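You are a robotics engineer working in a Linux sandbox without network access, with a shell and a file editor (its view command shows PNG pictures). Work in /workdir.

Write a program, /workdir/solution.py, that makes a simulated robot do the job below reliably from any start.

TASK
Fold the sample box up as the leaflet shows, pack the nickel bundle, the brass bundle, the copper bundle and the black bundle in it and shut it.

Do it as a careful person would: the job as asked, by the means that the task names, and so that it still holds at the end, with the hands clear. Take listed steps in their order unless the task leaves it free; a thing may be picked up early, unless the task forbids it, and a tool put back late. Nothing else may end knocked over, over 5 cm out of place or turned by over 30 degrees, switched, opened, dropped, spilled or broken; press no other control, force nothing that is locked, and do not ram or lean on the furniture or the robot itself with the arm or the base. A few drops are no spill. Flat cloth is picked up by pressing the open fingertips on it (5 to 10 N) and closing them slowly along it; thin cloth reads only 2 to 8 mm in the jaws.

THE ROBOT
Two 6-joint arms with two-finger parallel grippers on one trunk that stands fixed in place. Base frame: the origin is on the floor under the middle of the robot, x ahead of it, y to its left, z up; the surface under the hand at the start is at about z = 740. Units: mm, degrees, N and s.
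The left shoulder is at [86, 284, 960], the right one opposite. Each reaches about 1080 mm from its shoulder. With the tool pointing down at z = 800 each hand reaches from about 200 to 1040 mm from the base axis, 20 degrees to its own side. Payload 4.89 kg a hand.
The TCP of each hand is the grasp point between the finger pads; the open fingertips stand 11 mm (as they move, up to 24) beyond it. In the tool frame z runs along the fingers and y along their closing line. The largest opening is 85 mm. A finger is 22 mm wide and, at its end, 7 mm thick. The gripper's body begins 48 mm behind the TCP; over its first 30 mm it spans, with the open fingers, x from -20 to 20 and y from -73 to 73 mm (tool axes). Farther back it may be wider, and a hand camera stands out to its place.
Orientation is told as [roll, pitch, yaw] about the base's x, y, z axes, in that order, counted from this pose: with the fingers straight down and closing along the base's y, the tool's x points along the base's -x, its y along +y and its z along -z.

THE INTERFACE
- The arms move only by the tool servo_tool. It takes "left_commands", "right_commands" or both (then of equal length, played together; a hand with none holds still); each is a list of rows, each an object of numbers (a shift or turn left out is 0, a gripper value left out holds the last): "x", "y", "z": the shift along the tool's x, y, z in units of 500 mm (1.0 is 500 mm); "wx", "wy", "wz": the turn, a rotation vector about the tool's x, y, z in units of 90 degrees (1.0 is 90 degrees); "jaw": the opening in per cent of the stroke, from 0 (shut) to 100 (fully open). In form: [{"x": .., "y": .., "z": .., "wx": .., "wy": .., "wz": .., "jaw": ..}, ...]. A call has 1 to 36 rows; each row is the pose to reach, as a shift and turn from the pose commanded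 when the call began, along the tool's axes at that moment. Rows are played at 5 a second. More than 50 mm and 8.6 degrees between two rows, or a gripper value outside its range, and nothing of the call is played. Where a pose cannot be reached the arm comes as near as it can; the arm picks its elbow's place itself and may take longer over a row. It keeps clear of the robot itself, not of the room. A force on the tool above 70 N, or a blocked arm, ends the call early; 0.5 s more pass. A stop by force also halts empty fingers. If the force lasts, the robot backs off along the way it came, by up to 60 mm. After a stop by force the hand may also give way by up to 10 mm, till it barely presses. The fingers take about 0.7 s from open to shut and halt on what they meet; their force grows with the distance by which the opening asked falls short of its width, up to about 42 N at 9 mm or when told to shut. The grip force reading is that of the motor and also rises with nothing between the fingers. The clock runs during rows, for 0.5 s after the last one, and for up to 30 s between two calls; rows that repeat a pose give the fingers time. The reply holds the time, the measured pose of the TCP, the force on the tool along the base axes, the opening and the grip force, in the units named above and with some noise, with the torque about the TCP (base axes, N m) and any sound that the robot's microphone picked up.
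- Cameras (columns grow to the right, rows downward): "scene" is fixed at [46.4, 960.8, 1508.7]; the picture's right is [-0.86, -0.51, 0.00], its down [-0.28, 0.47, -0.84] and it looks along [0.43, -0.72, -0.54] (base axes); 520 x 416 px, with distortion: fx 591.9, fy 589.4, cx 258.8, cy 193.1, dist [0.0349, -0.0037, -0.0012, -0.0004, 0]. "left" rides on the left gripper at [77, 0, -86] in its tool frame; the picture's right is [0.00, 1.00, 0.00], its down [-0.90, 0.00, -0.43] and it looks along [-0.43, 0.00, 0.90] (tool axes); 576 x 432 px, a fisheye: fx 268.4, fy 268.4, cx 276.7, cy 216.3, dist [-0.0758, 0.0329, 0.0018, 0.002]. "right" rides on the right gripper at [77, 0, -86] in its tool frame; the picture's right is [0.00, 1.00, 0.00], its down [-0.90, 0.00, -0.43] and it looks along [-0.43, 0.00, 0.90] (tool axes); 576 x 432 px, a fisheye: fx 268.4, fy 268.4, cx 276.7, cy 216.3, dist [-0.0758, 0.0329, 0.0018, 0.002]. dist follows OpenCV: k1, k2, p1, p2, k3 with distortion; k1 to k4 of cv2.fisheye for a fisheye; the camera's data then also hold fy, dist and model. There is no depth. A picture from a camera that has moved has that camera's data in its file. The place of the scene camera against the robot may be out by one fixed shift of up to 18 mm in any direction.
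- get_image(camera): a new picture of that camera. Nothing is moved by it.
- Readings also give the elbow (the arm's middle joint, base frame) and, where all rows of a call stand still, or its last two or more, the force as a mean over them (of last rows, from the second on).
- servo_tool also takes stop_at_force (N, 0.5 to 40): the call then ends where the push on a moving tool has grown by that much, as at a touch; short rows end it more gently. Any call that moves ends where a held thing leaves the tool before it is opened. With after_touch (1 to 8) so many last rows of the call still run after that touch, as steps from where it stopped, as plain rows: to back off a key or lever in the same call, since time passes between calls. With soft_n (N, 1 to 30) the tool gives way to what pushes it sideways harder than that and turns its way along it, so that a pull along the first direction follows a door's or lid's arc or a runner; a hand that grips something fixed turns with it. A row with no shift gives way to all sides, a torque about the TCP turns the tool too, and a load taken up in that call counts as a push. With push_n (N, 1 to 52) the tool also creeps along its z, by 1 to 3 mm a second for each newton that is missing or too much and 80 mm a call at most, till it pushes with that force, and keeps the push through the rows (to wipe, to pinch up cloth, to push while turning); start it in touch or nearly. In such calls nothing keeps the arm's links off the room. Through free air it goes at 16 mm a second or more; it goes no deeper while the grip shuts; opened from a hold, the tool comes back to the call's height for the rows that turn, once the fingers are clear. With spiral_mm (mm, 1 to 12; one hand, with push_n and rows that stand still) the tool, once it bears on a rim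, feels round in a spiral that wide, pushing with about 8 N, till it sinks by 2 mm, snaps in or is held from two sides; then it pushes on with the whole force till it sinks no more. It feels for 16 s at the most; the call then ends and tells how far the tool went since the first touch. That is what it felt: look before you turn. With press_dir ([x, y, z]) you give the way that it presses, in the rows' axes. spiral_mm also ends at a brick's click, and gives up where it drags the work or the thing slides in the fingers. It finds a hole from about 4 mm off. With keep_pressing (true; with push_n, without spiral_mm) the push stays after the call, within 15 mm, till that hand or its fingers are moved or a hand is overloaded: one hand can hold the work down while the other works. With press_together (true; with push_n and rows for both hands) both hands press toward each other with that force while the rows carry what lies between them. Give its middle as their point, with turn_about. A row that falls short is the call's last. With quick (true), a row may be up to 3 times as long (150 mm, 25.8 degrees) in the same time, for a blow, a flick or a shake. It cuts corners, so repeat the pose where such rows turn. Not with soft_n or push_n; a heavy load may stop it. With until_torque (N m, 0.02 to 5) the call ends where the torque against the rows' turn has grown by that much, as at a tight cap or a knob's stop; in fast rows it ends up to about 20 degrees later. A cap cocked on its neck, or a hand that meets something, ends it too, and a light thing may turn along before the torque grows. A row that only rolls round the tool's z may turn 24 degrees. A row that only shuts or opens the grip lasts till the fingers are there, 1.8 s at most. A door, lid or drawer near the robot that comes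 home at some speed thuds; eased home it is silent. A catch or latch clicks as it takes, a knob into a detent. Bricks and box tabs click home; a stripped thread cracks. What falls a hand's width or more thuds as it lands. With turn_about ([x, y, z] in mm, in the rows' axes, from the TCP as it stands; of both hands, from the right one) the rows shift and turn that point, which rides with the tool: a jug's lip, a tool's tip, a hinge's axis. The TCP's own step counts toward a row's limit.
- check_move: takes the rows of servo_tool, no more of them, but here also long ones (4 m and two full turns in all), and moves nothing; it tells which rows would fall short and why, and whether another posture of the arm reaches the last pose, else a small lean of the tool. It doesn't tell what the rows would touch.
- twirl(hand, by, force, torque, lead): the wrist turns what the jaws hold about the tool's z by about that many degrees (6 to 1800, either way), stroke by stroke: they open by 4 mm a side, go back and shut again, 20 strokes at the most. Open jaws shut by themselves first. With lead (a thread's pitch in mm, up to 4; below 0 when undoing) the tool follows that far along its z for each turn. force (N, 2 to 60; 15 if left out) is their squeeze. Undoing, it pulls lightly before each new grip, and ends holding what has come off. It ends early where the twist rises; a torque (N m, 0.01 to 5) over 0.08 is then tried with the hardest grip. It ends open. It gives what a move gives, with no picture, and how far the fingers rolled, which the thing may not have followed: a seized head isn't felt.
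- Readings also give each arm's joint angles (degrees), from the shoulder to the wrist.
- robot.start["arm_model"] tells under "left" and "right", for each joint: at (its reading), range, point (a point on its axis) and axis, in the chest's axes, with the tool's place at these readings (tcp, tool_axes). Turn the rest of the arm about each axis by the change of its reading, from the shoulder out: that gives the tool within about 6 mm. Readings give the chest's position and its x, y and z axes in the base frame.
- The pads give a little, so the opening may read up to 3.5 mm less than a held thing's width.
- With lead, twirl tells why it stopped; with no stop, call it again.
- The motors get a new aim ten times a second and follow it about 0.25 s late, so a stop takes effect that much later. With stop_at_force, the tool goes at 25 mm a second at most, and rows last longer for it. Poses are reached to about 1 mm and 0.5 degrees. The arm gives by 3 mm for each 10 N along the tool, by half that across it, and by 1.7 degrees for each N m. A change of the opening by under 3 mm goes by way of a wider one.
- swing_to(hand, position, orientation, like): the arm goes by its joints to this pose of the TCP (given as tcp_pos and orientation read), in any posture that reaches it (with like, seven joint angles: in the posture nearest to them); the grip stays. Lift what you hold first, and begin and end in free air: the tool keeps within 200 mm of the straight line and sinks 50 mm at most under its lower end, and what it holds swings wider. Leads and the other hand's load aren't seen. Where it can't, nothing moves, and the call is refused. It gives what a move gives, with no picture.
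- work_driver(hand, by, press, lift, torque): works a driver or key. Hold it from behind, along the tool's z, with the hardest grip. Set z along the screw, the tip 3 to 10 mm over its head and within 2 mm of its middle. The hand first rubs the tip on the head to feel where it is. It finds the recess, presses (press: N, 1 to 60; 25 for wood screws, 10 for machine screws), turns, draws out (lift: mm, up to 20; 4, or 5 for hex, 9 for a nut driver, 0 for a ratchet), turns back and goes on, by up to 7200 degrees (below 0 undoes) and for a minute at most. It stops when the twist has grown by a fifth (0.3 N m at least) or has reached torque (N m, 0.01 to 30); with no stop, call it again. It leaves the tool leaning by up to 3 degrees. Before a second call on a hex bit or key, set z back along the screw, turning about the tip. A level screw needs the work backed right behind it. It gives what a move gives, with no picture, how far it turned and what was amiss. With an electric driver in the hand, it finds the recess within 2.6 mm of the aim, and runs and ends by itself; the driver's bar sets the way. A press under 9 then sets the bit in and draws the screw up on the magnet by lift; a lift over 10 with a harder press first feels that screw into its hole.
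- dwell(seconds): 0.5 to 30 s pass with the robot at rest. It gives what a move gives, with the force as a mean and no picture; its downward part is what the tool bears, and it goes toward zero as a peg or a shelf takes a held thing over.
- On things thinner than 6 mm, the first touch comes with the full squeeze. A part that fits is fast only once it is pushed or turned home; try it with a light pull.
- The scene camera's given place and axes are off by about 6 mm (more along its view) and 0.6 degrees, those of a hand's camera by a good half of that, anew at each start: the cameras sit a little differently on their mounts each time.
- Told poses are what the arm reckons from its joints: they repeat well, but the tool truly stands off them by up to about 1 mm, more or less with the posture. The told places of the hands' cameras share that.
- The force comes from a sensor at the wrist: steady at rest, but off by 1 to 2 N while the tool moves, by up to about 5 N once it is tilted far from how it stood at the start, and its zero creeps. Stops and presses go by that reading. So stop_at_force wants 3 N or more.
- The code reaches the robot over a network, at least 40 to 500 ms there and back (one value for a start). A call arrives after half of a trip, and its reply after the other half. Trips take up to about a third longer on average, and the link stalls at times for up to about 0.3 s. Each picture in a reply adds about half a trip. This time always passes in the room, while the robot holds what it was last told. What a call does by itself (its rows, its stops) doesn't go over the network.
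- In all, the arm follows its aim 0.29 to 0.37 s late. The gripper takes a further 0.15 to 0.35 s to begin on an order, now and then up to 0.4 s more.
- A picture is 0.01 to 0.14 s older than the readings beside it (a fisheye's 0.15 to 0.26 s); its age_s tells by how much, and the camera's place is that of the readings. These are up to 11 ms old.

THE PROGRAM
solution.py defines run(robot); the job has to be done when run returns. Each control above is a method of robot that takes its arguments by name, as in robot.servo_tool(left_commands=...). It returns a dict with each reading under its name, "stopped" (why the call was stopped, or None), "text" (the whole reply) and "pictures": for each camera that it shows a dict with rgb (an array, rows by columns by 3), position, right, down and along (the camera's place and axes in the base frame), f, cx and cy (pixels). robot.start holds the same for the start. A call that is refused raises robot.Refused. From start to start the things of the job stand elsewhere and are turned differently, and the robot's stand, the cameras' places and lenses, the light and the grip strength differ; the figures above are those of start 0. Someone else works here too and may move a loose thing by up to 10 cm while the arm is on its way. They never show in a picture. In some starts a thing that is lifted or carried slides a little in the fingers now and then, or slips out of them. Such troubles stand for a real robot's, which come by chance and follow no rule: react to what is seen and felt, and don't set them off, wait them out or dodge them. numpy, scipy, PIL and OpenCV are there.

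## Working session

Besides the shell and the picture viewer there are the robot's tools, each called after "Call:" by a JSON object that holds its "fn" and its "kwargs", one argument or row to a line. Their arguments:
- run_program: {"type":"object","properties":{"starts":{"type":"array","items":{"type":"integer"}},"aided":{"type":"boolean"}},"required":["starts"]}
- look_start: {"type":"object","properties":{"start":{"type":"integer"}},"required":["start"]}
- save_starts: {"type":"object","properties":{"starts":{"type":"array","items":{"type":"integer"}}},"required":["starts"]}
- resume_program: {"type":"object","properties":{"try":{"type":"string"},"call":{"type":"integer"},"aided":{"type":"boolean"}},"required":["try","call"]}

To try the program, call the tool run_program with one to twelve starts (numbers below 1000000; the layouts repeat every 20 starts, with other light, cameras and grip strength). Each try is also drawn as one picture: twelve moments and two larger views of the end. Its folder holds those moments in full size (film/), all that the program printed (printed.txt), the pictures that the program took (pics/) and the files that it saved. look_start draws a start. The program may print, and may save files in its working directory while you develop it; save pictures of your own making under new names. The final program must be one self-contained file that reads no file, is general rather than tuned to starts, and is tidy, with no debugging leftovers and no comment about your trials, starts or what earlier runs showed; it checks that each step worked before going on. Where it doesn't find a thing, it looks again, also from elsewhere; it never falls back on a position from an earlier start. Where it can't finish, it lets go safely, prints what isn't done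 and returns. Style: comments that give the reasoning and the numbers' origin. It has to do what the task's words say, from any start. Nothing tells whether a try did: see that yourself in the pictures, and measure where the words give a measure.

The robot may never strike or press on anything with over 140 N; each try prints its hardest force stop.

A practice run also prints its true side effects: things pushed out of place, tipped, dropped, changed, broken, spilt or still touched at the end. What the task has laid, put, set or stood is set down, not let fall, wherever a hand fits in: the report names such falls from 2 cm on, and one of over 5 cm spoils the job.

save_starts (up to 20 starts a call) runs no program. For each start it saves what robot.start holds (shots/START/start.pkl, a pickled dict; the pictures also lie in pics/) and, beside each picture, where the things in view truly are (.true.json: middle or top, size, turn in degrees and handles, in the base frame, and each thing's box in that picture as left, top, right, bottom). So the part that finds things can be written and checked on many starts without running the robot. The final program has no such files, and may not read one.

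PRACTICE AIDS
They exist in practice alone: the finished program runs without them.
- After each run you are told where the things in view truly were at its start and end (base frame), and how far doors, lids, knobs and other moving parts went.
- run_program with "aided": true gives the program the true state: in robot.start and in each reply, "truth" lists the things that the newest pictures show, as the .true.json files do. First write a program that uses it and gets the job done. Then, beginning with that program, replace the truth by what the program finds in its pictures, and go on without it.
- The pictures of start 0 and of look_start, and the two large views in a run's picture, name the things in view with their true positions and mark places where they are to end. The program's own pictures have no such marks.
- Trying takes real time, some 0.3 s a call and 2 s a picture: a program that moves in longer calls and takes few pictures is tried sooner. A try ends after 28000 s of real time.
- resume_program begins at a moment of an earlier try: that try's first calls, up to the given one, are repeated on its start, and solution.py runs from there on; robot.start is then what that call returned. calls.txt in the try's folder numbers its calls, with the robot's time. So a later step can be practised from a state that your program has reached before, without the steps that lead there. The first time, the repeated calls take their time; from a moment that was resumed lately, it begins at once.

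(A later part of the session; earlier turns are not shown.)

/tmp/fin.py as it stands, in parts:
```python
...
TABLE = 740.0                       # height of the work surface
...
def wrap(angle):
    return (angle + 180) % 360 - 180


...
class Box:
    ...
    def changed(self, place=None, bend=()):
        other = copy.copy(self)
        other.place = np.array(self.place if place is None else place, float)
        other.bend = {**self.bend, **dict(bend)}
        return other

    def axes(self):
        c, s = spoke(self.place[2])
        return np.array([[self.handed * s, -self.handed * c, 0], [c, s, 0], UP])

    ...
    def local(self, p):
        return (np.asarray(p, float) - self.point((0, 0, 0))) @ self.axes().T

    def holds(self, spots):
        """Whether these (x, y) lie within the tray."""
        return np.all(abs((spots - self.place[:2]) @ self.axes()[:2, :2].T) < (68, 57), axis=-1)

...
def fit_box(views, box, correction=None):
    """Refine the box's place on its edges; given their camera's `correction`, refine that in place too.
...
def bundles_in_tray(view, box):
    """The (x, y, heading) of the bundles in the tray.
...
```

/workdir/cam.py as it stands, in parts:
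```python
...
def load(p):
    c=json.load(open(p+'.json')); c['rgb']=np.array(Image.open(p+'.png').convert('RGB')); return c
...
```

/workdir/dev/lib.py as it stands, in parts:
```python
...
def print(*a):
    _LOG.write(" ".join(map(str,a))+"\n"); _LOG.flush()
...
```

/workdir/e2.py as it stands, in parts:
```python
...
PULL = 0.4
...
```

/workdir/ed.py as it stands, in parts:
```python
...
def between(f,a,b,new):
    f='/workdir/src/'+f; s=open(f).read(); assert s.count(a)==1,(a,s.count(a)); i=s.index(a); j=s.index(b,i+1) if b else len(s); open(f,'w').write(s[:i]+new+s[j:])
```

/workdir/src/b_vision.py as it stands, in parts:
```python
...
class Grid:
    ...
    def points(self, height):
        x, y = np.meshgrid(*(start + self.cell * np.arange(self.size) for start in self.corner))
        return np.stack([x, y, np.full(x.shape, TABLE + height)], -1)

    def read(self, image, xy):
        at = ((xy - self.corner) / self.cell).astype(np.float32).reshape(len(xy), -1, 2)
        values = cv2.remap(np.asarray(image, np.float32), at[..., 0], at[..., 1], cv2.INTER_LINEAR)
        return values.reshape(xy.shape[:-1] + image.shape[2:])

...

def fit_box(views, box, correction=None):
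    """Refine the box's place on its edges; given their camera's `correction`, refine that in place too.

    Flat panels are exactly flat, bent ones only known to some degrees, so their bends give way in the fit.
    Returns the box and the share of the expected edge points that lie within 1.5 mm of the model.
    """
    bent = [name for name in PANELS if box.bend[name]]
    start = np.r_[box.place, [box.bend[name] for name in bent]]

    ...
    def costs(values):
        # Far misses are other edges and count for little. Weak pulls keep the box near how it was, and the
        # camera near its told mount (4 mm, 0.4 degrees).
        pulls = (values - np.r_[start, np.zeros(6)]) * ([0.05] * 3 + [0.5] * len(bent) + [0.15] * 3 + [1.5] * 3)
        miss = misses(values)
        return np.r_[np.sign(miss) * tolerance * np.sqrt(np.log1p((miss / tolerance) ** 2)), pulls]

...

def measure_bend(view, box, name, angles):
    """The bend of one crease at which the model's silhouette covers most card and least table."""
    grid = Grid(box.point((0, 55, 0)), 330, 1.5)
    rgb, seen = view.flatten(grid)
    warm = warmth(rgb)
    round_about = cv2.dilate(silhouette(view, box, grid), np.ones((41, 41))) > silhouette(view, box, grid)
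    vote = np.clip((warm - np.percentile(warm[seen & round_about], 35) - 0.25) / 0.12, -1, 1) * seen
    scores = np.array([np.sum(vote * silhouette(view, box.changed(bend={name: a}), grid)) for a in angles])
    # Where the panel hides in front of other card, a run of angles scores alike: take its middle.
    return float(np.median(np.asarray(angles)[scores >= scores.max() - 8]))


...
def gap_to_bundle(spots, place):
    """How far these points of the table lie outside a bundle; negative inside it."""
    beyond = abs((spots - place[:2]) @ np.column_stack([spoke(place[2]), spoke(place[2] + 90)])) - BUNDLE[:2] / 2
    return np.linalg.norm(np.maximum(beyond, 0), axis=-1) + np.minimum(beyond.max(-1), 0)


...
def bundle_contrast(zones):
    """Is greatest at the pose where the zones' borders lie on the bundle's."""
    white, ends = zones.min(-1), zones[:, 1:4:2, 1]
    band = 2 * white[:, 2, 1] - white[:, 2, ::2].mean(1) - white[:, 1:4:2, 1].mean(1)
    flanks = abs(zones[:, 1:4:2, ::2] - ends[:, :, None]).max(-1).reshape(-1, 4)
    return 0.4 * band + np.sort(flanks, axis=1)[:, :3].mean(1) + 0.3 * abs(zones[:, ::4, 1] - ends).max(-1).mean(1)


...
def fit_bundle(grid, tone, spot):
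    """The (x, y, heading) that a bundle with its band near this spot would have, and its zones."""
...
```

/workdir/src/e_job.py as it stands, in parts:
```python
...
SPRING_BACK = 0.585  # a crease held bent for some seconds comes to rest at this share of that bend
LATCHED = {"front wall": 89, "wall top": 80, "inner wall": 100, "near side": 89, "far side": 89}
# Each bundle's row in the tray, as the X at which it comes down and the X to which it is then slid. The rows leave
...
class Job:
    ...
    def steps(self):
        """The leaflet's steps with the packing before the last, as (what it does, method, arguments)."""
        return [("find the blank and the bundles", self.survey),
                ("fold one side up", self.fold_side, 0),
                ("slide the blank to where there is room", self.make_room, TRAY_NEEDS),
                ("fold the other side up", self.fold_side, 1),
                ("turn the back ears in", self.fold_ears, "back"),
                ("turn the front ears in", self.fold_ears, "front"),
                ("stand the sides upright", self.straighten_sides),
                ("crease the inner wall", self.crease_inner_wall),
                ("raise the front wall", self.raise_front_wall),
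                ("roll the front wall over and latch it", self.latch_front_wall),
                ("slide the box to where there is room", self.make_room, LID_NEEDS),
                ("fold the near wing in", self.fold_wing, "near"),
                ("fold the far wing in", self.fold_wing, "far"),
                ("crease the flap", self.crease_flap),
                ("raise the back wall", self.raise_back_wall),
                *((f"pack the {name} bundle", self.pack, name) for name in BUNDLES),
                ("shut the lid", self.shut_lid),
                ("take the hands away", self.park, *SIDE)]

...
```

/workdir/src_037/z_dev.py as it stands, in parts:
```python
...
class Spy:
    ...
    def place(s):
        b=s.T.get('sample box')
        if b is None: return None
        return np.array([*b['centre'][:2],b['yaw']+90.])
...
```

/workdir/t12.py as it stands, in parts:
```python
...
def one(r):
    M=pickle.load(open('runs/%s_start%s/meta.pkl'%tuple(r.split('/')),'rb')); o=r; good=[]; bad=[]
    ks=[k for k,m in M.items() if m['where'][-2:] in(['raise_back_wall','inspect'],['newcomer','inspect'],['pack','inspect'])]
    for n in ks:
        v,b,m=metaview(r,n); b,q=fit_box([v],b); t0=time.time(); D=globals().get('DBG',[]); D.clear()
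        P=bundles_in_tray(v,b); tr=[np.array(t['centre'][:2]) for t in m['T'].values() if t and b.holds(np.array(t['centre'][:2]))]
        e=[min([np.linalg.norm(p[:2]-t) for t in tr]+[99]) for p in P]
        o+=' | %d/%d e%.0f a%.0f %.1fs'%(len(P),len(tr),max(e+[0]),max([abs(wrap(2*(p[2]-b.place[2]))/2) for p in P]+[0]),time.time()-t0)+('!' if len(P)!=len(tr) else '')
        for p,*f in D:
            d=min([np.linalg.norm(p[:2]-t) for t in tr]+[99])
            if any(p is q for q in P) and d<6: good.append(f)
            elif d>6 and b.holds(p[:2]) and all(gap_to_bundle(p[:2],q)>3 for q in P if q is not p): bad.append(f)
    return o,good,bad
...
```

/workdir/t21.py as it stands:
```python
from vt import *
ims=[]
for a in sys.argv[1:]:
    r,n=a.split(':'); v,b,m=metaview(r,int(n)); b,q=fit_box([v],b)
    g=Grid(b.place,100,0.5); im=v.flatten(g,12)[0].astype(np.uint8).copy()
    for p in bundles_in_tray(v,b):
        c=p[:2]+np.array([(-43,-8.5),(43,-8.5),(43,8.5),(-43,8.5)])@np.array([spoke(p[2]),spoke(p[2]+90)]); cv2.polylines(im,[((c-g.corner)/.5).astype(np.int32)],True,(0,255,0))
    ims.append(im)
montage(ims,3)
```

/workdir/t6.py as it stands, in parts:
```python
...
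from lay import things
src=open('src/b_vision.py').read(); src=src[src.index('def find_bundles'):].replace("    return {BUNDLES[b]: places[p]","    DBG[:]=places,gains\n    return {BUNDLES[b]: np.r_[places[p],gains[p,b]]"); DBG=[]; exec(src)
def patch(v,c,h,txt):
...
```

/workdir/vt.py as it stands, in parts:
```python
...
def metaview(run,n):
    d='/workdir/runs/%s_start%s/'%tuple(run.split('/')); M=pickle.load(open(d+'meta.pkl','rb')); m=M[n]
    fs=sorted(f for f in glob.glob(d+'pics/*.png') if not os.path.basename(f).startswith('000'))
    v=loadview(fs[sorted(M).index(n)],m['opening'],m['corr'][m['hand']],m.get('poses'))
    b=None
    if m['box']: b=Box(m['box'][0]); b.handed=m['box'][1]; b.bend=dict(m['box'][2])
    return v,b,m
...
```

View /workdir/pics/t.png

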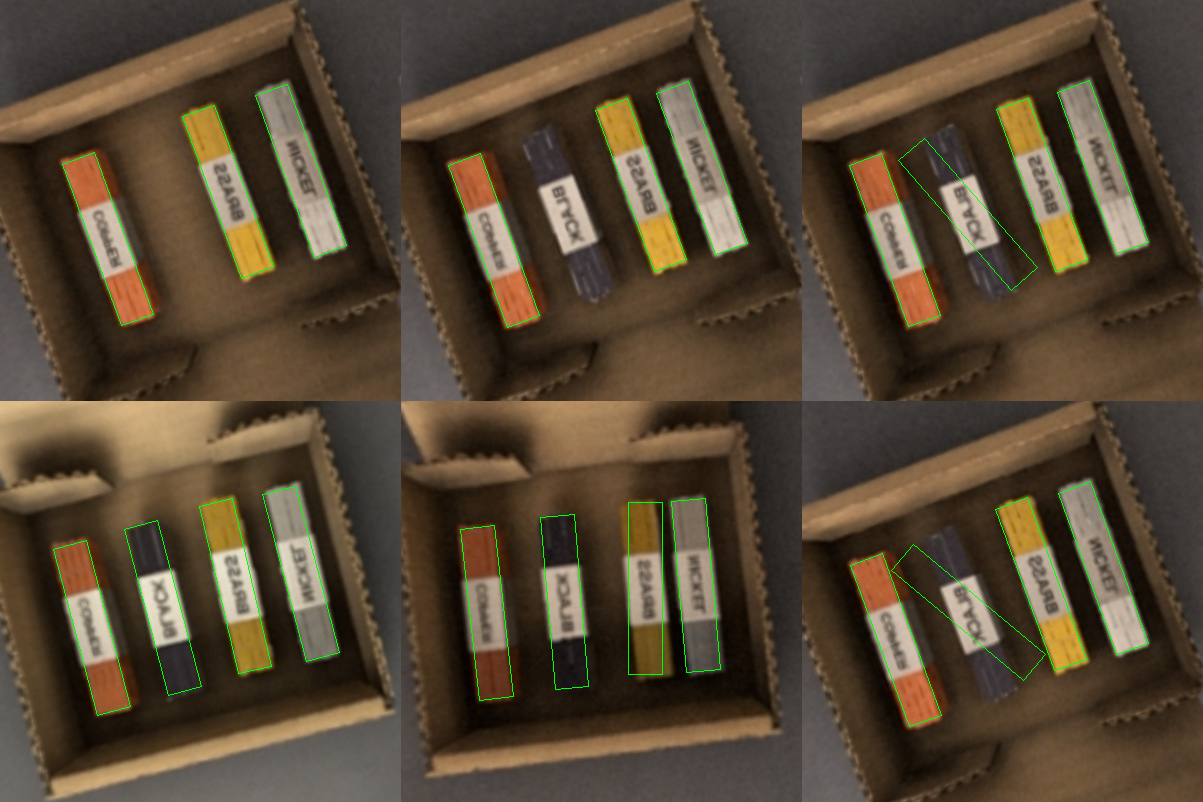

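```bash
cd /workdir && grep -n "^ROWS" runs/039_start63/solution.py runs/038_start42/solution.py; for k in 15 16 17; do W=170 ./P 038/42 $k 30 | grep -E 'lay_in|lower|tray'; done; grep -h "== end" runs/038_*/log.txt | sed 's/.*} //' | sed 's/array//g'
```

```text
runs/039_start63/solution.py:711:ROWS = {"nickel": (-43, -43), "brass": (-4, -17), "copper": (45, 45), "black": (14, 14)}
runs/038_start42/solution.py:704:ROWS = {"nickel": (-43, -43), "brass": (-4, -17), "copper": (45, 45), "black": (14, 14)}
#254 620s lay_in_row:1340  F(-43.5,3.2,100.1) F(-1,-1,-2) j17.2 | nickel=457,16,841 
#256 622s lay_in_row:1342  F(-43.8,3.1,63.8) F(-0,-0,-2) j17.2 | nickel=455,14,805 
#257 625s lower:1336  F(-43.2,2.7,10.5) F(-0,-1,-2) j17.2 | nickel=454,14,752 STOP row 12 (left hand): the force on the tool changed by as much as was asked
#258 627s lay_in_row:1350  F(-43.2,2.8,10.9) F(-0,-0,-0) j22.1 |  
#259 630s lay_in_row:1351  F(-42.7,3.7,129.6) F(-0,-1,-1) j22.1 |  
  tray -41,0,-1
#269 649s lay_in_row:1340  F(-4.2,4.1,100.2) F(-0,-1,-2) j17.2 | brass=418,20,841 
#271 651s lay_in_row:1342  F(-4.1,3.5,63.8) F(-0,-0,-2) j17.2 | brass=415,20,805 
#272 654s lower:1336  F(-4.4,3.7,12.8) F(-1,0,-2) j17.2 | brass=415,20,754 
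#273 656s lay_in_row:1345  F(-17.7,3.5,14.4) F(-0,-0,-2) j17.2 | nickel=458,14,752 brass=428,18,755 
#274 658s lower:1336  F(-17.7,3.8,11.1) F(-0,-0,-2) j17.2 | brass=428,18,752 STOP row 2 (left hand): the force on the tool changed by as much as was asked
#275 660s lay_in_row:1350  F(-17.8,3.9,11.5) F(0,-0,0) j22.1 | nickel=467,12,752 
#276 662s lay_in_row:1351  F(-16.5,2.7,130.1) F(-1,-0,-0) j22.1 |  
  tray -14,0,-1 -53,0,2
#286 686s lay_in_row:1340  F(45.7,3.1,99.7) F(-1,-1,-2) j17.2 | copper=368,27,842 
#288 689s lay_in_row:1342  F(45.6,3.2,63.1) F(-0,-0,-2) j17.2 | copper=366,28,805 
#289 692s lower:1336  F(45.3,3.1,10.0) F(-0,-0,-2) j17.2 | copper=366,28,752 STOP row 12 (left hand): the force on the tool changed by as much as was asked
#290 694s lay_in_row:1350  F(45.2,3.2,10.2) F(-0,-0,-0) j22.1 |  
#291 696s lay_in_row:1351  F(45.0,3.2,130.1) F(-0,-1,-1) j22.1 |  
  tray -15,0,0 49,0,-1 -54,1,2
[('ni', ([-48.8,  -5.8,  12. ])), ('br', ([-19.4,  -1.2,  12. ])), ('co', ([52.6, -1. , 12. ])), ('bl', ([16. , -2.4, 12. ]))]
[('ni', ([-42.4,  -2.8,  12. ])), ('br', ([-183.9,  195.6,    9. ])), ('co', ([-191.2,  -49. ,    9. ])), ('bl', ([-179.8, -157.9,    9. ]))]
[('ni', ([-57.6,  -1.3,  12. ])), ('br', ([-20.2,  -1.3,  12. ])), ('co', ([45.3, -0.5, 12. ])), ('bl', ([13. , -0.9, 12. ]))]
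[('ni', ([-54. ,  -3.1,  12. ])), ('br', ([-22.2,  -1.6,  12. ])), ('co', ([54.7, -2.5, 12. ])), ('bl', ([15.1, -2.1, 12. ]))]
[('ni', ([-54.3,  -2.3,  12. ])), ('br', ([-18.8,  -3.6,  12. ])), ('co', ([47.6, -2.6, 12. ])), ('bl', ([14.5, -4.1, 12. ]))]
[('ni', ([-42. ,   1.2,  12. ])), ('br', ([-22.,   0.,  12.])), ('co', ([51.3, -1.1, 12. ])), ('bl', ([15.3,  0.9, 12. ]))]
[('ni', ([-55.7,   0. ,  12. ])), ('br', ([-24.7,   0.1,  12. ])), ('co', ([50.3, -2.2, 12. ])), ('bl', ([12.4,  2. , 12. ]))]
[('ni', ([-53.1,   0.3,  12. ])), ('br', ([-20. ,  -1.2,  12. ])), ('co', ([47.5, -2.4, 12. ])), ('bl', ([13.3, -1.8, 12. ]))]
[('ni', ([-48.4,  -1.4,  12. ])), ('br', ([-18.5,   0.7,  12. ])), ('co', ([51.7,  0.4, 12. ])), ('bl', ([15.7, -0. , 12. ]))]
[('ni', ([-48.7,  -3.4,  12. ])), ('br', ([-20.6,  -2.6,  12. ])), ('co', ([54.7, -2.2, 12. ])), ('bl', ([17.4, -0.9, 12. ]))]
[('ni', ([-42.8,  -2.2,  12. ])), ('br', ([-21.9,  -0.1,  12. ])), ('co', ([50.4,  0.4, 12. ])), ('bl', ([13.4, -1.5, 12. ]))]
[('ni', ([-51.4,  -1.8,  12. ])), ('br', ([-18.9,  -0.9,  12. ])), ('co', ([48.2,  0.5, 12. ])), ('bl', ([13.5, -0.1, 12. ]))]
```

```bash
cd /workdir && for s in 40 42 43 44 45 46 47 54 55 56 57; do echo "-- $s"; for k in 16 18; do W=170 ./P 038/$s $k 30 | grep -E 'lay_in_row:13(45|50|51)|lower:' | sed -E 's/^#[0-9]+ //; s/STOP.*//; s/F\([-0-9]+,[-0-9]+,[-0-9]+\) j/j/; s/lay_in_row//' | tr '\n' ';' | cut -c1-420; echo; done; done 2>/dev/null | sed -E 's/,75[0-9]//g; s/[0-9]+s //g; s/lower:1336//g' | cut -c1-330
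```

```text
-- 40
  R(-5.2,3.5,13.2) j17.3 | brass=470,-22 ;:1345  R(-18.3,3.2,14.4) j17.3 | nickel=507,-44 brass=482,-28 ;  R(-18.0,3.6,11.0) j17.3 | brass=482,-28 ;:1350  R(-18.0,3.6,11.5) j22.1 | nickel=511,-46 ;:1351  R(-16.6,2.8,130.0) j22.1 |  ;

  F(13.6,2.5,10.2) j17.3 | black=452,-17 ;:1350  F(13.5,2.6,10.7) j22.1 | brass=486,-30 copper=420,-1 ;:1351  F(14.7,3.2,129.8) j22.1 |  ;

-- 42
  F(-4.4,3.7,12.8) j17.2 | brass=415,20 ;:1345  F(-17.7,3.5,14.4) j17.2 | nickel=458,14 brass=428,18 ;  F(-17.7,3.8,11.1) j17.2 | brass=428,18 ;:1350  F(-17.8,3.9,11.5) j22.1 | nickel=467,12 ;:1351  F(-16.5,2.7,130.1) j22.1 |  ;

  F(14.4,2.8,10.3) j17.2 | black=397,22 ;:1350  F(14.2,2.9,11.0) j22.1 |  ;:1351  F(13.7,3.0,130.2) j22.1 |  ;

-- 43
  F(-3.7,3.3,13.8) j17.3 | brass=327,-24 ;:1345  F(-16.8,3.2,14.7) j17.3 | nickel=365,-41 brass=339,-29 ;  F(-16.1,3.3,10.3) j17.3 | brass=339,-28 ;:1350  F(-16.1,3.3,10.7) j22.1 | nickel=374,-44 ;:1351  F(-17.7,2.3,130.1) j22.1 |  ;

  F(13.8,3.7,10.0) j17.3 | black=310,-19 ;:1350  F(13.9,3.6,10.3) j22.1 | brass=346,-31 copper=273,-5 ;:1351  F(14.5,2.6,129.5) j22.1 |  ;

-- 44
  F(-4.2,2.3,14.2) j17.2 | brass=379,156 ;:1345  F(-17.4,2.4,14.7) j17.2 | nickel=421,149 brass=392,154 ;  F(-17.5,2.4,10.4) j17.2 | nickel=423,148 brass=392,154 ;:1350  F(-17.5,2.4,10.6) j21.6 | nickel=429,148 ;:1351  F(-16.2,3.1,130.1) j21.6 |  ;

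  F(13.7,2.6,9.3) j17.2 | black=361,159 ;:1350  F(13.7,2.6,9.3) j21.6 | brass=394,153 copper=328,162 ;:1351  F(14.4,3.7,130.4) j21.6 |  ;

-- 45
  F(-4.0,2.7,13.8) j17.7 | brass=362,18 ;:1345  F(-16.9,2.9,14.8) j17.3 | brass=374,19 ;  F(-16.8,2.8,14.9) j17.3 |  ;:1350  F(-16.9,2.9,15.0) j22.1 | brass=374,19 ;:1351  F(-16.9,2.6,130.3) j22.1 |  ;

  F(13.8,2.7,12.1) j17.3 | black=344,15 ;:1350  F(13.7,2.8,12.5) j22.1 | brass=381,20 copper=308,13 ;:1351  F(14.8,2.0,130.2) j22.1 |  ;

-- 46
  F(-4.1,3.0,13.5) j17.3 | brass=380,16 ;:1345  F(-17.3,2.6,14.4) j17.3 | nickel=424,16 brass=394,16 ;  F(-17.5,2.6,10.6) j17.3 | brass=393,16 ;:1350  F(-17.6,2.6,10.9) j21.6 | nickel=430,16 ;:1351  F(-16.3,3.3,130.3) j21.6 |  ;

  F(14.0,3.1,11.5) j17.3 | black=362,14 ;:1350  F(14.1,3.1,11.4) j21.6 | brass=400,16 copper=324,18 ;:1351  F(14.2,2.8,129.6) j21.6 |  ;

-- 47
  F(-5.4,3.3,14.2) j17.7 | brass=476,38 ;:1345  F(-18.6,2.8,15.0) j17.1 | nickel=519,42 brass=489,40 ;  F(-17.8,2.7,10.7) j17.1 | brass=488,40 ;:1350  F(-17.9,2.8,11.2) j22.0 | nickel=522,43 ;:1351  F(-17.0,3.4,130.3) j22.0 |  ;

  F(14.3,3.6,9.4) j17.1 | black=456,38 ;:1350  F(14.2,3.6,9.8) j22.0 | copper=422,34 ;:1351  F(14.4,2.5,130.2) j22.0 |  ;

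-- 54
  F(-2.9,3.4,13.8) j17.2 | brass=419,62 ;:1345  F(-16.5,2.7,14.3) j17.2 | nickel=462,61 brass=432,61 ;  F(-16.5,2.7,10.4) j17.2 | brass=432,61 ;:1350  F(-16.5,2.8,10.7) j22.0 | nickel=466,60 ;:1351  F(-17.1,3.3,130.1) j22.0 |  ;

  F(13.4,3.2,10.3) j17.2 | black=402,64 ;:1350  F(14.3,2.9,10.6) j22.0 | brass=436,61 copper=366,66 ;:1351  F(13.7,3.1,130.4) j22.0 |  ;

-- 55
  F(-3.6,3.5,13.7) j17.2 | brass=385,29 ;:1345  F(-16.3,2.9,14.8) j17.2 | brass=397,28 ;  F(-16.3,2.8,10.7) j17.2 | nickel=428,25 brass=398,28 ;:1350  F(-16.3,2.9,10.6) j22.1 | nickel=432,24 ;:1351  F(-16.6,3.3,129.8) j22.1 |  ;

  F(14.2,2.6,10.8) j17.2 | black=367,31 ;:1350  F(14.3,2.6,11.1) j22.1 | brass=404,28 copper=330,36 ;:1351  F(14.6,2.5,130.4) j22.1 |  ;

-- 56
  F(-3.3,2.9,14.0) j17.3 | brass=405,91 ;:1345  F(-16.5,2.7,14.9) j17.3 | brass=418,89 ;  F(-16.4,2.7,14.9) j17.3 |  ;:1350  F(-16.5,2.7,15.4) j21.9 | brass=418,89 ;:1351  F(-16.7,3.4,130.7) j21.9 |  ;

  F(12.7,3.3,9.6) j17.3 | black=390,95 ;:1350  F(12.7,3.4,9.5) j21.9 | brass=425,89 copper=353,98 ;:1351  F(14.2,3.1,130.2) j21.9 |  ;

-- 57
  F(-3.9,3.4,14.0) j17.0 | brass=332,-31 ;:1345  F(-17.6,3.1,15.2) j17.0 | brass=343,-23 ;  F(-17.5,2.9,15.2) j17.0 |  ;:1350  F(-17.6,3.0,15.6) j21.8 | nickel=371,-7 brass=343,-24 ;:1351  F(-15.7,3.5,130.5) j21.8 |  ;

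  F(13.5,2.7,12.9) j17.0 | black=316,-40 ;:1350  F(13.5,2.7,13.4) j21.8 | copper=286,-58 ;:1351  F(14.5,3.4,130.6) j21.8 |  ;
```

```bash
cd /workdir && cat > t22.py <<'E'
from vt import *
import itertools
from multiprocessing import Pool
src=open('src/b_vision.py').read()
body=src[src.index('def fit_box'):src.index('def measure_bend')]
def mkfit(tray,lid):
    g=dict(globals()); g['PULL']=lambda n: lid if n in('back wall','lid','flap') or 'wing' in n else tray
    exec(body.replace('[0.5] * len(bent)','[PULL(n) for n in bent]'),g); return g['fit_box']
jobs=[]
for d in sorted(glob.glob('runs/038_start*')):
    M=pickle.load(open(d+'/meta.pkl','rb')); r=d[5:].replace('_start','/')
    ks=[k for k,m in M.items() if m['where'][-2:]==['shut_lid','inspect']]
    if ks: jobs.append((r,ks[0]))
def f(j):
    v,b,m=metaview(*j); out=[]
    for tray,lid,over in VAR:
        c=b.changed(bend=over); n,q=mkfit(tray,lid)([v],c); e=b.axes()@np.r_[n.place[:2]-m['place'][:2],0]; out.append([e[0],e[1],wrap(n.place[2]-m['place'][2]),q])
    return out,{k:(b.bend[k],m['bend'].get(k)) for k in b.bend}
W={'far wing':90,'near wing':96}
VAR=[(.5,.5,{}),(.5,.5,W),(2,.5,W),(2,.2,W),(5,.2,W),(5,.5,W),(5,.2,{**W,'wall top':82,'inner wall':97,'flap':52})]
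R=Pool(2).map(f,jobs); print(R[0][1]); A=np.array([r[0] for r in R])
for i,v in enumerate(VAR): print(v,'mean',A[:,i].mean(0),'sd',A[:,i].std(0),'max',abs(A[:,i]).max(0))
E
OMP_NUM_THREADS=1 python t22.py
```

```text
{'base': (0.0, None), 'front wall': (89, 89.4), 'wall top': (80, 80.5), 'inner wall': (100, 98.4), 'back wall': (46.0, 45.5), 'lid': (10, 10.1), 'flap': (58.0, 51.3), 'near side': (89, 88.6), 'near front ear': (88.0, 89.5), 'near back ear': (88.0, 89.8), 'near wing': (98.0, 96.3), 'far side': (89, 88.6), 'far front ear': (88.0, 89.5), 'far back ear': (88.0, 87.2), 'far wing': (95.0, 90.2)}
(0.5, 0.5, {}) mean [-2.08 -0.87  0.02  0.89] sd [0.76 1.31 0.43 0.05] max [3.34 2.88 0.77 0.98]
(0.5, 0.5, {'far wing': 90, 'near wing': 96}) mean [-0.38  0.27 -0.2   0.97] sd [0.87 1.01 0.33 0.01] max [1.53 1.72 0.62 0.99]
(2, 0.5, {'far wing': 90, 'near wing': 96}) mean [-0.66 -0.18 -0.22  0.97] sd [0.91 0.93 0.31 0.01] max [1.99 1.6  0.65 0.99]
(2, 0.2, {'far wing': 90, 'near wing': 96}) mean [-0.66 -0.26 -0.23  0.98] sd [0.93 0.92 0.3  0.01] max [2.02 1.72 0.6  0.99]
(5, 0.2, {'far wing': 90, 'near wing': 96}) mean [-0.69 -0.25 -0.24  0.98] sd [0.92 0.92 0.3  0.02] max [2.03 1.67 0.63 0.99]
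(5, 0.5, {'far wing': 90, 'near wing': 96}) mean [-0.7  -0.22 -0.23  0.97] sd [0.92 0.92 0.31 0.02] max [2.03 1.62 0.65 0.99]
(5, 0.2, {'far wing': 90, 'near wing': 96, 'wall top': 82, 'inner wall': 97, 'flap': 52}) mean [-0.7  -0.27 -0.24  0.98] sd [0.92 0.92 0.31 0.02] max [2.03 1.71 0.65 0.99]
```

```bash
cd /workdir && cat t12.py; cat t11.py | head -40
```

```text
from vt import *
from multiprocessing import Pool
def one(r):
    M=pickle.load(open('runs/%s_start%s/meta.pkl'%tuple(r.split('/')),'rb')); o=r; good=[]; bad=[]
    ks=[k for k,m in M.items() if m['where'][-2:] in(['raise_back_wall','inspect'],['newcomer','inspect'],['pack','inspect'])]
    for n in ks:
        v,b,m=metaview(r,n); b,q=fit_box([v],b); t0=time.time(); D=globals().get('DBG',[]); D.clear()
        P=bundles_in_tray(v,b); tr=[np.array(t['centre'][:2]) for t in m['T'].values() if t and b.holds(np.array(t['centre'][:2]))]
        e=[min([np.linalg.norm(p[:2]-t) for t in tr]+[99]) for p in P]
        o+=' | %d/%d e%.0f a%.0f %.1fs'%(len(P),len(tr),max(e+[0]),max([abs(wrap(2*(p[2]-b.place[2]))/2) for p in P]+[0]),time.time()-t0)+('!' if len(P)!=len(tr) else '')
        for p,*f in D:
            d=min([np.linalg.norm(p[:2]-t) for t in tr]+[99])
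            if any(p is q for q in P) and d<6: good.append(f)
            elif d>6 and b.holds(p[:2]) and all(gap_to_bundle(p[:2],q)>3 for q in P if q is not p): bad.append(f)
    return o,good,bad
rs=[d[5:].replace('_start','/') for r in sys.argv[1:] for d in sorted(glob.glob('runs/%s_start*'%r))]
R=Pool(2).map(one,rs)
for o in R:
    if o[0].count('|')>1: print(o[0])
for k in(1,2):
    F=np.array(sum([r[k] for r in R],[])); print(len(F))
    if len(F):
        for q in(0,5,50,95,100): print(q,np.percentile(F,q,axis=0))
import vt,sys,re
from vt import *
from multiprocessing import Pool
old={}
exec(''.join(open('/workdir/src_033/'+f).read() for f in('a_model.py','b_vision.py')),old)
def steps(d):
    S={}; s=0
    for l in open(d+'/log.txt'):
        if l.startswith('== step'): s=int(l.split()[2])
        if 'LOOK' in l: S[int(l.split()[0][1:])]=s
    return S
def err(b,m):
    d=b.vector(np.eye(3))@np.r_[b.place[:2]-m['place'][:2],0]; return [d[0],d[1],wrap(b.place[2]-m['place'][2])]
def one(a):
    r,n,s=a; v,b,m=metaview(r,n)
    ob=old['Box'](b.place); ob.handed=b.handed; ob.bend=b.bend
    f,q=old['fit_box']([v],ob,m['marks']); o=[err(f,m)+[q]]
    for p in map(float,sys.argv[1:]):
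        vt.PULL=p; f,q=fit_box([v],b); o.append(err(f,m)+[q])
    return s,m['where'][-2] if m['where'][-1]=='inspect' else 'carry',o,r,n
jobs=[]
for r in('033/14','033/1','033/17','033/3','033/6','033/5','033/10'):
    d='runs/%s_start%s'%tuple(r.split('/')); M=pickle.load(open(d+'/meta.pkl','rb')); S=steps(d); seen={}
    for n,m in M.items():
        if m['where'][-1] in('inspect','pack'):
            k=(S[n],m['where'][-2],m['where'][-1]); seen[k]=seen.get(k,0)+1
            if seen[k]==1: jobs.append((r,n,S[n]))
t=time.time(); R=Pool(2).map(one,jobs); print(len(R),time.time()-t); pickle.dump(R,open('t11.pkl','wb'))
for k in sorted({r[:2] for r in R}):
    A=np.array([r[2] for r in R if r[:2]==k]); print('%2d %-12s %d'%(k[0],k[1][:12],len(A)),*['| %4.1f %4.1f %4.1f ±%.1f %.1f %.1f q%.2f'%(*A[:,i,:3].mean(0),*A[:,i,:3].std(0),A[:,i,3].min()) for i in range(A.shape[1])])
```

```bash
cd /workdir && cat > t23.py <<'E'
# tray fits under variants of bundle_contrast; bundles were laid straight, so heading should be 0
import vt
from vt import *
from multiprocessing import Pool
def contrast(cap,wb):
    def f(zones):
        white, ends = zones.min(-1), zones[:, 1:4:2, 1]
        band = 2 * white[:, 2, 1] - white[:, 2, ::2].mean(1) - white[:, 1:4:2, 1].mean(1)
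        g=(lambda x:x) if cap is None else (lambda x:cap*np.tanh(x/cap))
        flanks = g(abs(zones[:, 1:4:2, ::2] - ends[:, :, None]).max(-1).reshape(-1, 4))
        return wb * band + np.sort(flanks, axis=1)[:, :3].mean(1) + 0.3 * g(abs(zones[:, ::4, 1] - ends).max(-1)).mean(1)
    return f
VAR=eval(sys.argv[1])
def one(r):
    M=pickle.load(open('runs/%s_start%s/meta.pkl'%tuple(r.split('/')),'rb')); out=[]
    ks=[k for k,m in M.items() if m['where'][-2:] in(['shut_lid','inspect'],)][:1]
    if not ks: return []
    ks+=[k for k,m in M.items() if m['where'][-2:]==['newcomer','inspect']][3:]
    for n in ks:
        v,b,m=metaview(r,n); b.bend['far wing']=90; b,q=fit_box([v],b); o=[]
        for var in VAR:
            vt.bundle_contrast=contrast(*var); P=bundles_in_tray(v,b)
            o.append((len(P),max(abs(wrap(2*(p[2]-b.place[2]))/2) for p in P),max(abs(b.local([*p[:2],TABLE])[1]) for p in P)))
        out.append((r,n,o))
    return out
rs=[d[5:].replace('_start','/') for r in sys.argv[2:] for d in sorted(glob.glob('runs/%s_start*'%r))]
R=sum(Pool(2).map(one,rs),[]); A=np.array([r[2] for r in R]); print(len(R))
for i,v in enumerate(VAR): print(v,'wrong count',[(R[k][0],R[k][1],A[k,i,0]) for k in np.flatnonzero(A[:,i,0]!=4)],'angle',np.percentile(A[:,i,1],[50,90,100]),'y',np.percentile(A[:,i,2],[50,90,100]))
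E
time OMP_NUM_THREADS=1 python t23.py "[(None,.4),(.6,.4),(.35,.4),(.2,.4),(.35,.7)]" 037 038 039
```

```text
59
(None, 0.4) wrong count [('038/43', 286, np.float64(2.0)), ('038/43', 314, np.float64(2.0)), ('038/43', 329, np.float64(3.0))] angle [ 3.55  8.65 31.16] y [2.08 3.71 5.55]
(0.6, 0.4) wrong count [('038/43', 286, np.float64(2.0)), ('038/43', 314, np.float64(2.0)), ('038/43', 329, np.float64(3.0)), ('039/76', 311, np.float64(5.0))] angle [ 3.19  5.09 72.08] y [ 4.95  9.02 25.03]
(0.35, 0.4) wrong count [('038/43', 286, np.float64(2.0)), ('038/43', 314, np.float64(2.0)), ('038/43', 329, np.float64(3.0)), ('038/45', 307, np.float64(5.0)), ('038/45', 305, np.float64(5.0)), ('038/56', 310, np.float64(6.0)), ('038/56', 308, np.float64(6.0)), ('039/61', 306, np.float64(5.0)), ('039/63', 304, np.float64(5.0)), ('039/63', 290, np.float64(5.0)), ('039/76', 311, np.float64(6.0))] angle [ 3.6  15.56 83.26] y [11.43 24.28 33.39]
(0.2, 0.4) wrong count [('038/43', 286, np.float64(3.0)), ('038/43', 314, np.float64(3.0)), ('038/45', 307, np.float64(5.0)), ('038/45', 305, np.float64(5.0)), ('038/55', 288, np.float64(5.0)), ('038/56', 310, np.float64(6.0)), ('038/56', 308, np.float64(6.0)), ('039/63', 304, np.float64(5.0)), ('039/71', 308, np.float64(5.0)), ('039/71', 306, np.float64(5.0)), ('039/76', 311, np.float64(6.0)), ('039/76', 309, np.float64(5.0))] angle [ 5.21 80.99 89.24] y [20.54 24.2  34.6 ]
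(0.35, 0.7) wrong count [('038/43', 286, np.float64(3.0)), ('038/43', 314, np.float64(3.0)), ('038/45', 307, np.float64(5.0)), ('038/45', 305, np.float64(5.0)), ('038/55', 288, np.float64(5.0)), ('038/56', 310, np.float64(5.0)), ('038/56', 308, np.float64(6.0)), ('039/63', 304, np.float64(5.0)), ('039/63', 290, np.float64(5.0)), ('039/63', 302, np.float64(5.0)), ('039/71', 308, np.float64(5.0)), ('039/76', 311, np.float64(6.0)), ('039/76', 309, np.float64(5.0))] angle [ 5.98 73.67 88.55] y [19.83 24.34 34.65]
real	3m15.835s
user	6m18.847s
sys	0m7.885s
```

```bash
cd /workdir && cp -r src src_039 && python - <<'E'
from ed import *
between('src/b_vision.py','    inside, fits, places = box.holds(points), [], []','    return places\n','''    inside, fits, places = box.holds(points), [], []
    left, floor = seen & inside & (cool > np.median(cool[inside]) + 0.17), np.median(tone[inside], 0)
    while left.any():
        spot = points[left][cool[left].argmax()]
        fits.append(fit_bundle(grid, tone, spot))
        left &= np.linalg.norm(points - spot, axis=-1) > 12
    for place, zones in sorted(fits, key=lambda fit: -bundle_contrast(fit[1][None])[0]):
        if all(gap_to_bundle(place[:2], other) > 3 for other in places):
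            place, zones = fit_bundle(grid, tone, place[:2])
            if box.holds(place[:2]) and zones[2, 1, 2] - np.percentile(zones[:, ::2, 2], 30) > 0.72:
                places.append(place)
                tone[gap_to_bundle(points, place) < 3] = floor  # or its bright ends would turn a dull neighbour's fit
''')
E
cat ed.py; tail -32 src/b_vision.py; time OMP_NUM_THREADS=1 python t23.py "[(None,.4)]" 037 038 039
```

```text
def sub(f,a,b):
    f='/workdir/src/'+f; s=open(f).read(); assert s.count(a)==1,(f,s.count(a),a); open(f,'w').write(s.replace(a,b))
def between(f,a,b,new):
    f='/workdir/src/'+f; s=open(f).read(); assert s.count(a)==1,(a,s.count(a)); i=s.index(a); j=s.index(b,i+1) if b else len(s); open(f,'w').write(s[:i]+new+s[j:])
    """The bundles on the table near a point, as {name: (x, y, heading)}. The view from most nearly above counts most."""
    found = [(place, bundle_likeness(zones) * unit(view.eye - [*place[:2], TABLE])[2])
             for view in views for place, zones in white_bands(view, middle, radius)]
    places, gains = [], []
    for place, gain in sorted(found, key=lambda f: -f[1].max()):
        if all(np.linalg.norm(place[:2] - other[:2]) > 14 for other in places):
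            places.append(place)
            gains.append(gain)
    gains = np.reshape(gains, (-1, len(BUNDLES)))
    return {BUNDLES[b]: places[p] for p, b in zip(*linear_sum_assignment(-gains)) if gains[p, b] > 0.3}


def bundles_in_tray(view, box):
    """The (x, y, heading) of the bundles in the tray.

    In light and in the walls' shade, a band is less warm than the card, and over twice as light in blue as what is
    beside it. Bands may touch, so a bundle is fitted to every cool spot, and the clearest fits that lie apart are kept.
    """
    grid = Grid(box.place, 160, 1.5)
    tone, seen = bundle_tones(view, grid, CARD)
    points, cool = grid.points(0)[..., :2], cv2.GaussianBlur(tone[..., 2] - tone[..., 0], (0, 0), 3)
    inside, fits, places = box.holds(points), [], []
    left = seen & inside & (cool > np.median(cool[inside]) + 0.17)
    while left.any():
        spot = points[left][cool[left].argmax()]
        fits.append(fit_bundle(grid, tone, spot))
        left &= np.linalg.norm(points - spot, axis=-1) > 12
    for place, zones in sorted(fits, key=lambda fit: -bundle_contrast(fit[1][None])[0]):
        if (box.holds(place[:2]) and zones[2, 1, 2] - np.percentile(zones[:, ::2, 2], 30) > 0.72
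                and all(gap_to_bundle(place[:2], other) > 3 for other in places)):
            places.append(place)
    return places
59
(None, 0.4) wrong count [('038/43', 286, np.float64(2.0)), ('038/43', 314, np.float64(2.0)), ('038/43', 329, np.float64(3.0))] angle [ 3.55  8.65 31.16] y [2.08 3.71 5.55]Traceback (most recent call last):
  File "<stdin>", line 2, in <module>
  File "/workdir/ed.py", line 4, in between
    f='/workdir/src/'+f; s=open(f).read(); assert s.count(a)==1,(a,s.count(a)); i=s.index(a); j=s.index(b,i+1) if b else len(s); open(f,'w').write(s[:i]+new+s[j:])
                           ~~~~^^^
FileNotFoundError: [Errno 2] No such file or directory: '/workdir/src/src/b_vision.py'

real	0m49.813s
user	1m33.957s
sys	0m3.688s
```

```bash
cd /workdir && python - <<'E'
from ed import *
between('b_vision.py','    inside, fits, places = box.holds(points), [], []','    return places\n','''    inside, fits, places = box.holds(points), [], []
    left, floor = seen & inside & (cool > np.median(cool[inside]) + 0.17), np.median(tone[inside], 0)
    while left.any():
        spot = points[left][cool[left].argmax()]
        fits.append(fit_bundle(grid, tone, spot))
        left &= np.linalg.norm(points - spot, axis=-1) > 12
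    for place, zones in sorted(fits, key=lambda fit: -bundle_contrast(fit[1][None])[0]):
        if all(gap_to_bundle(place[:2], other) > 3 for other in places):
            place, zones = fit_bundle(grid, tone, place[:2])
            if box.holds(place[:2]) and zones[2, 1, 2] - np.percentile(zones[:, ::2, 2], 30) > 0.72:
                places.append(place)
                tone[gap_to_bundle(points, place) < 3] = floor  # or its bright ends would turn a dull neighbour's fit
''')
E
time OMP_NUM_THREADS=1 python t23.py "[(None,.4)]" 037 038 039; python t21.py 039/63:267 039/63:282 039/63:290 039/70:312 039/76:311 039/63:304
```

```text
59
(None, 0.4) wrong count [('038/43', 286, np.float64(2.0)), ('038/43', 314, np.float64(2.0)), ('038/43', 329, np.float64(3.0))] angle [3.03 5.26 5.88] y [2.06 3.66 5.7 ]
real	0m56.116s
user	1m46.374s
sys	0m3.724s
```

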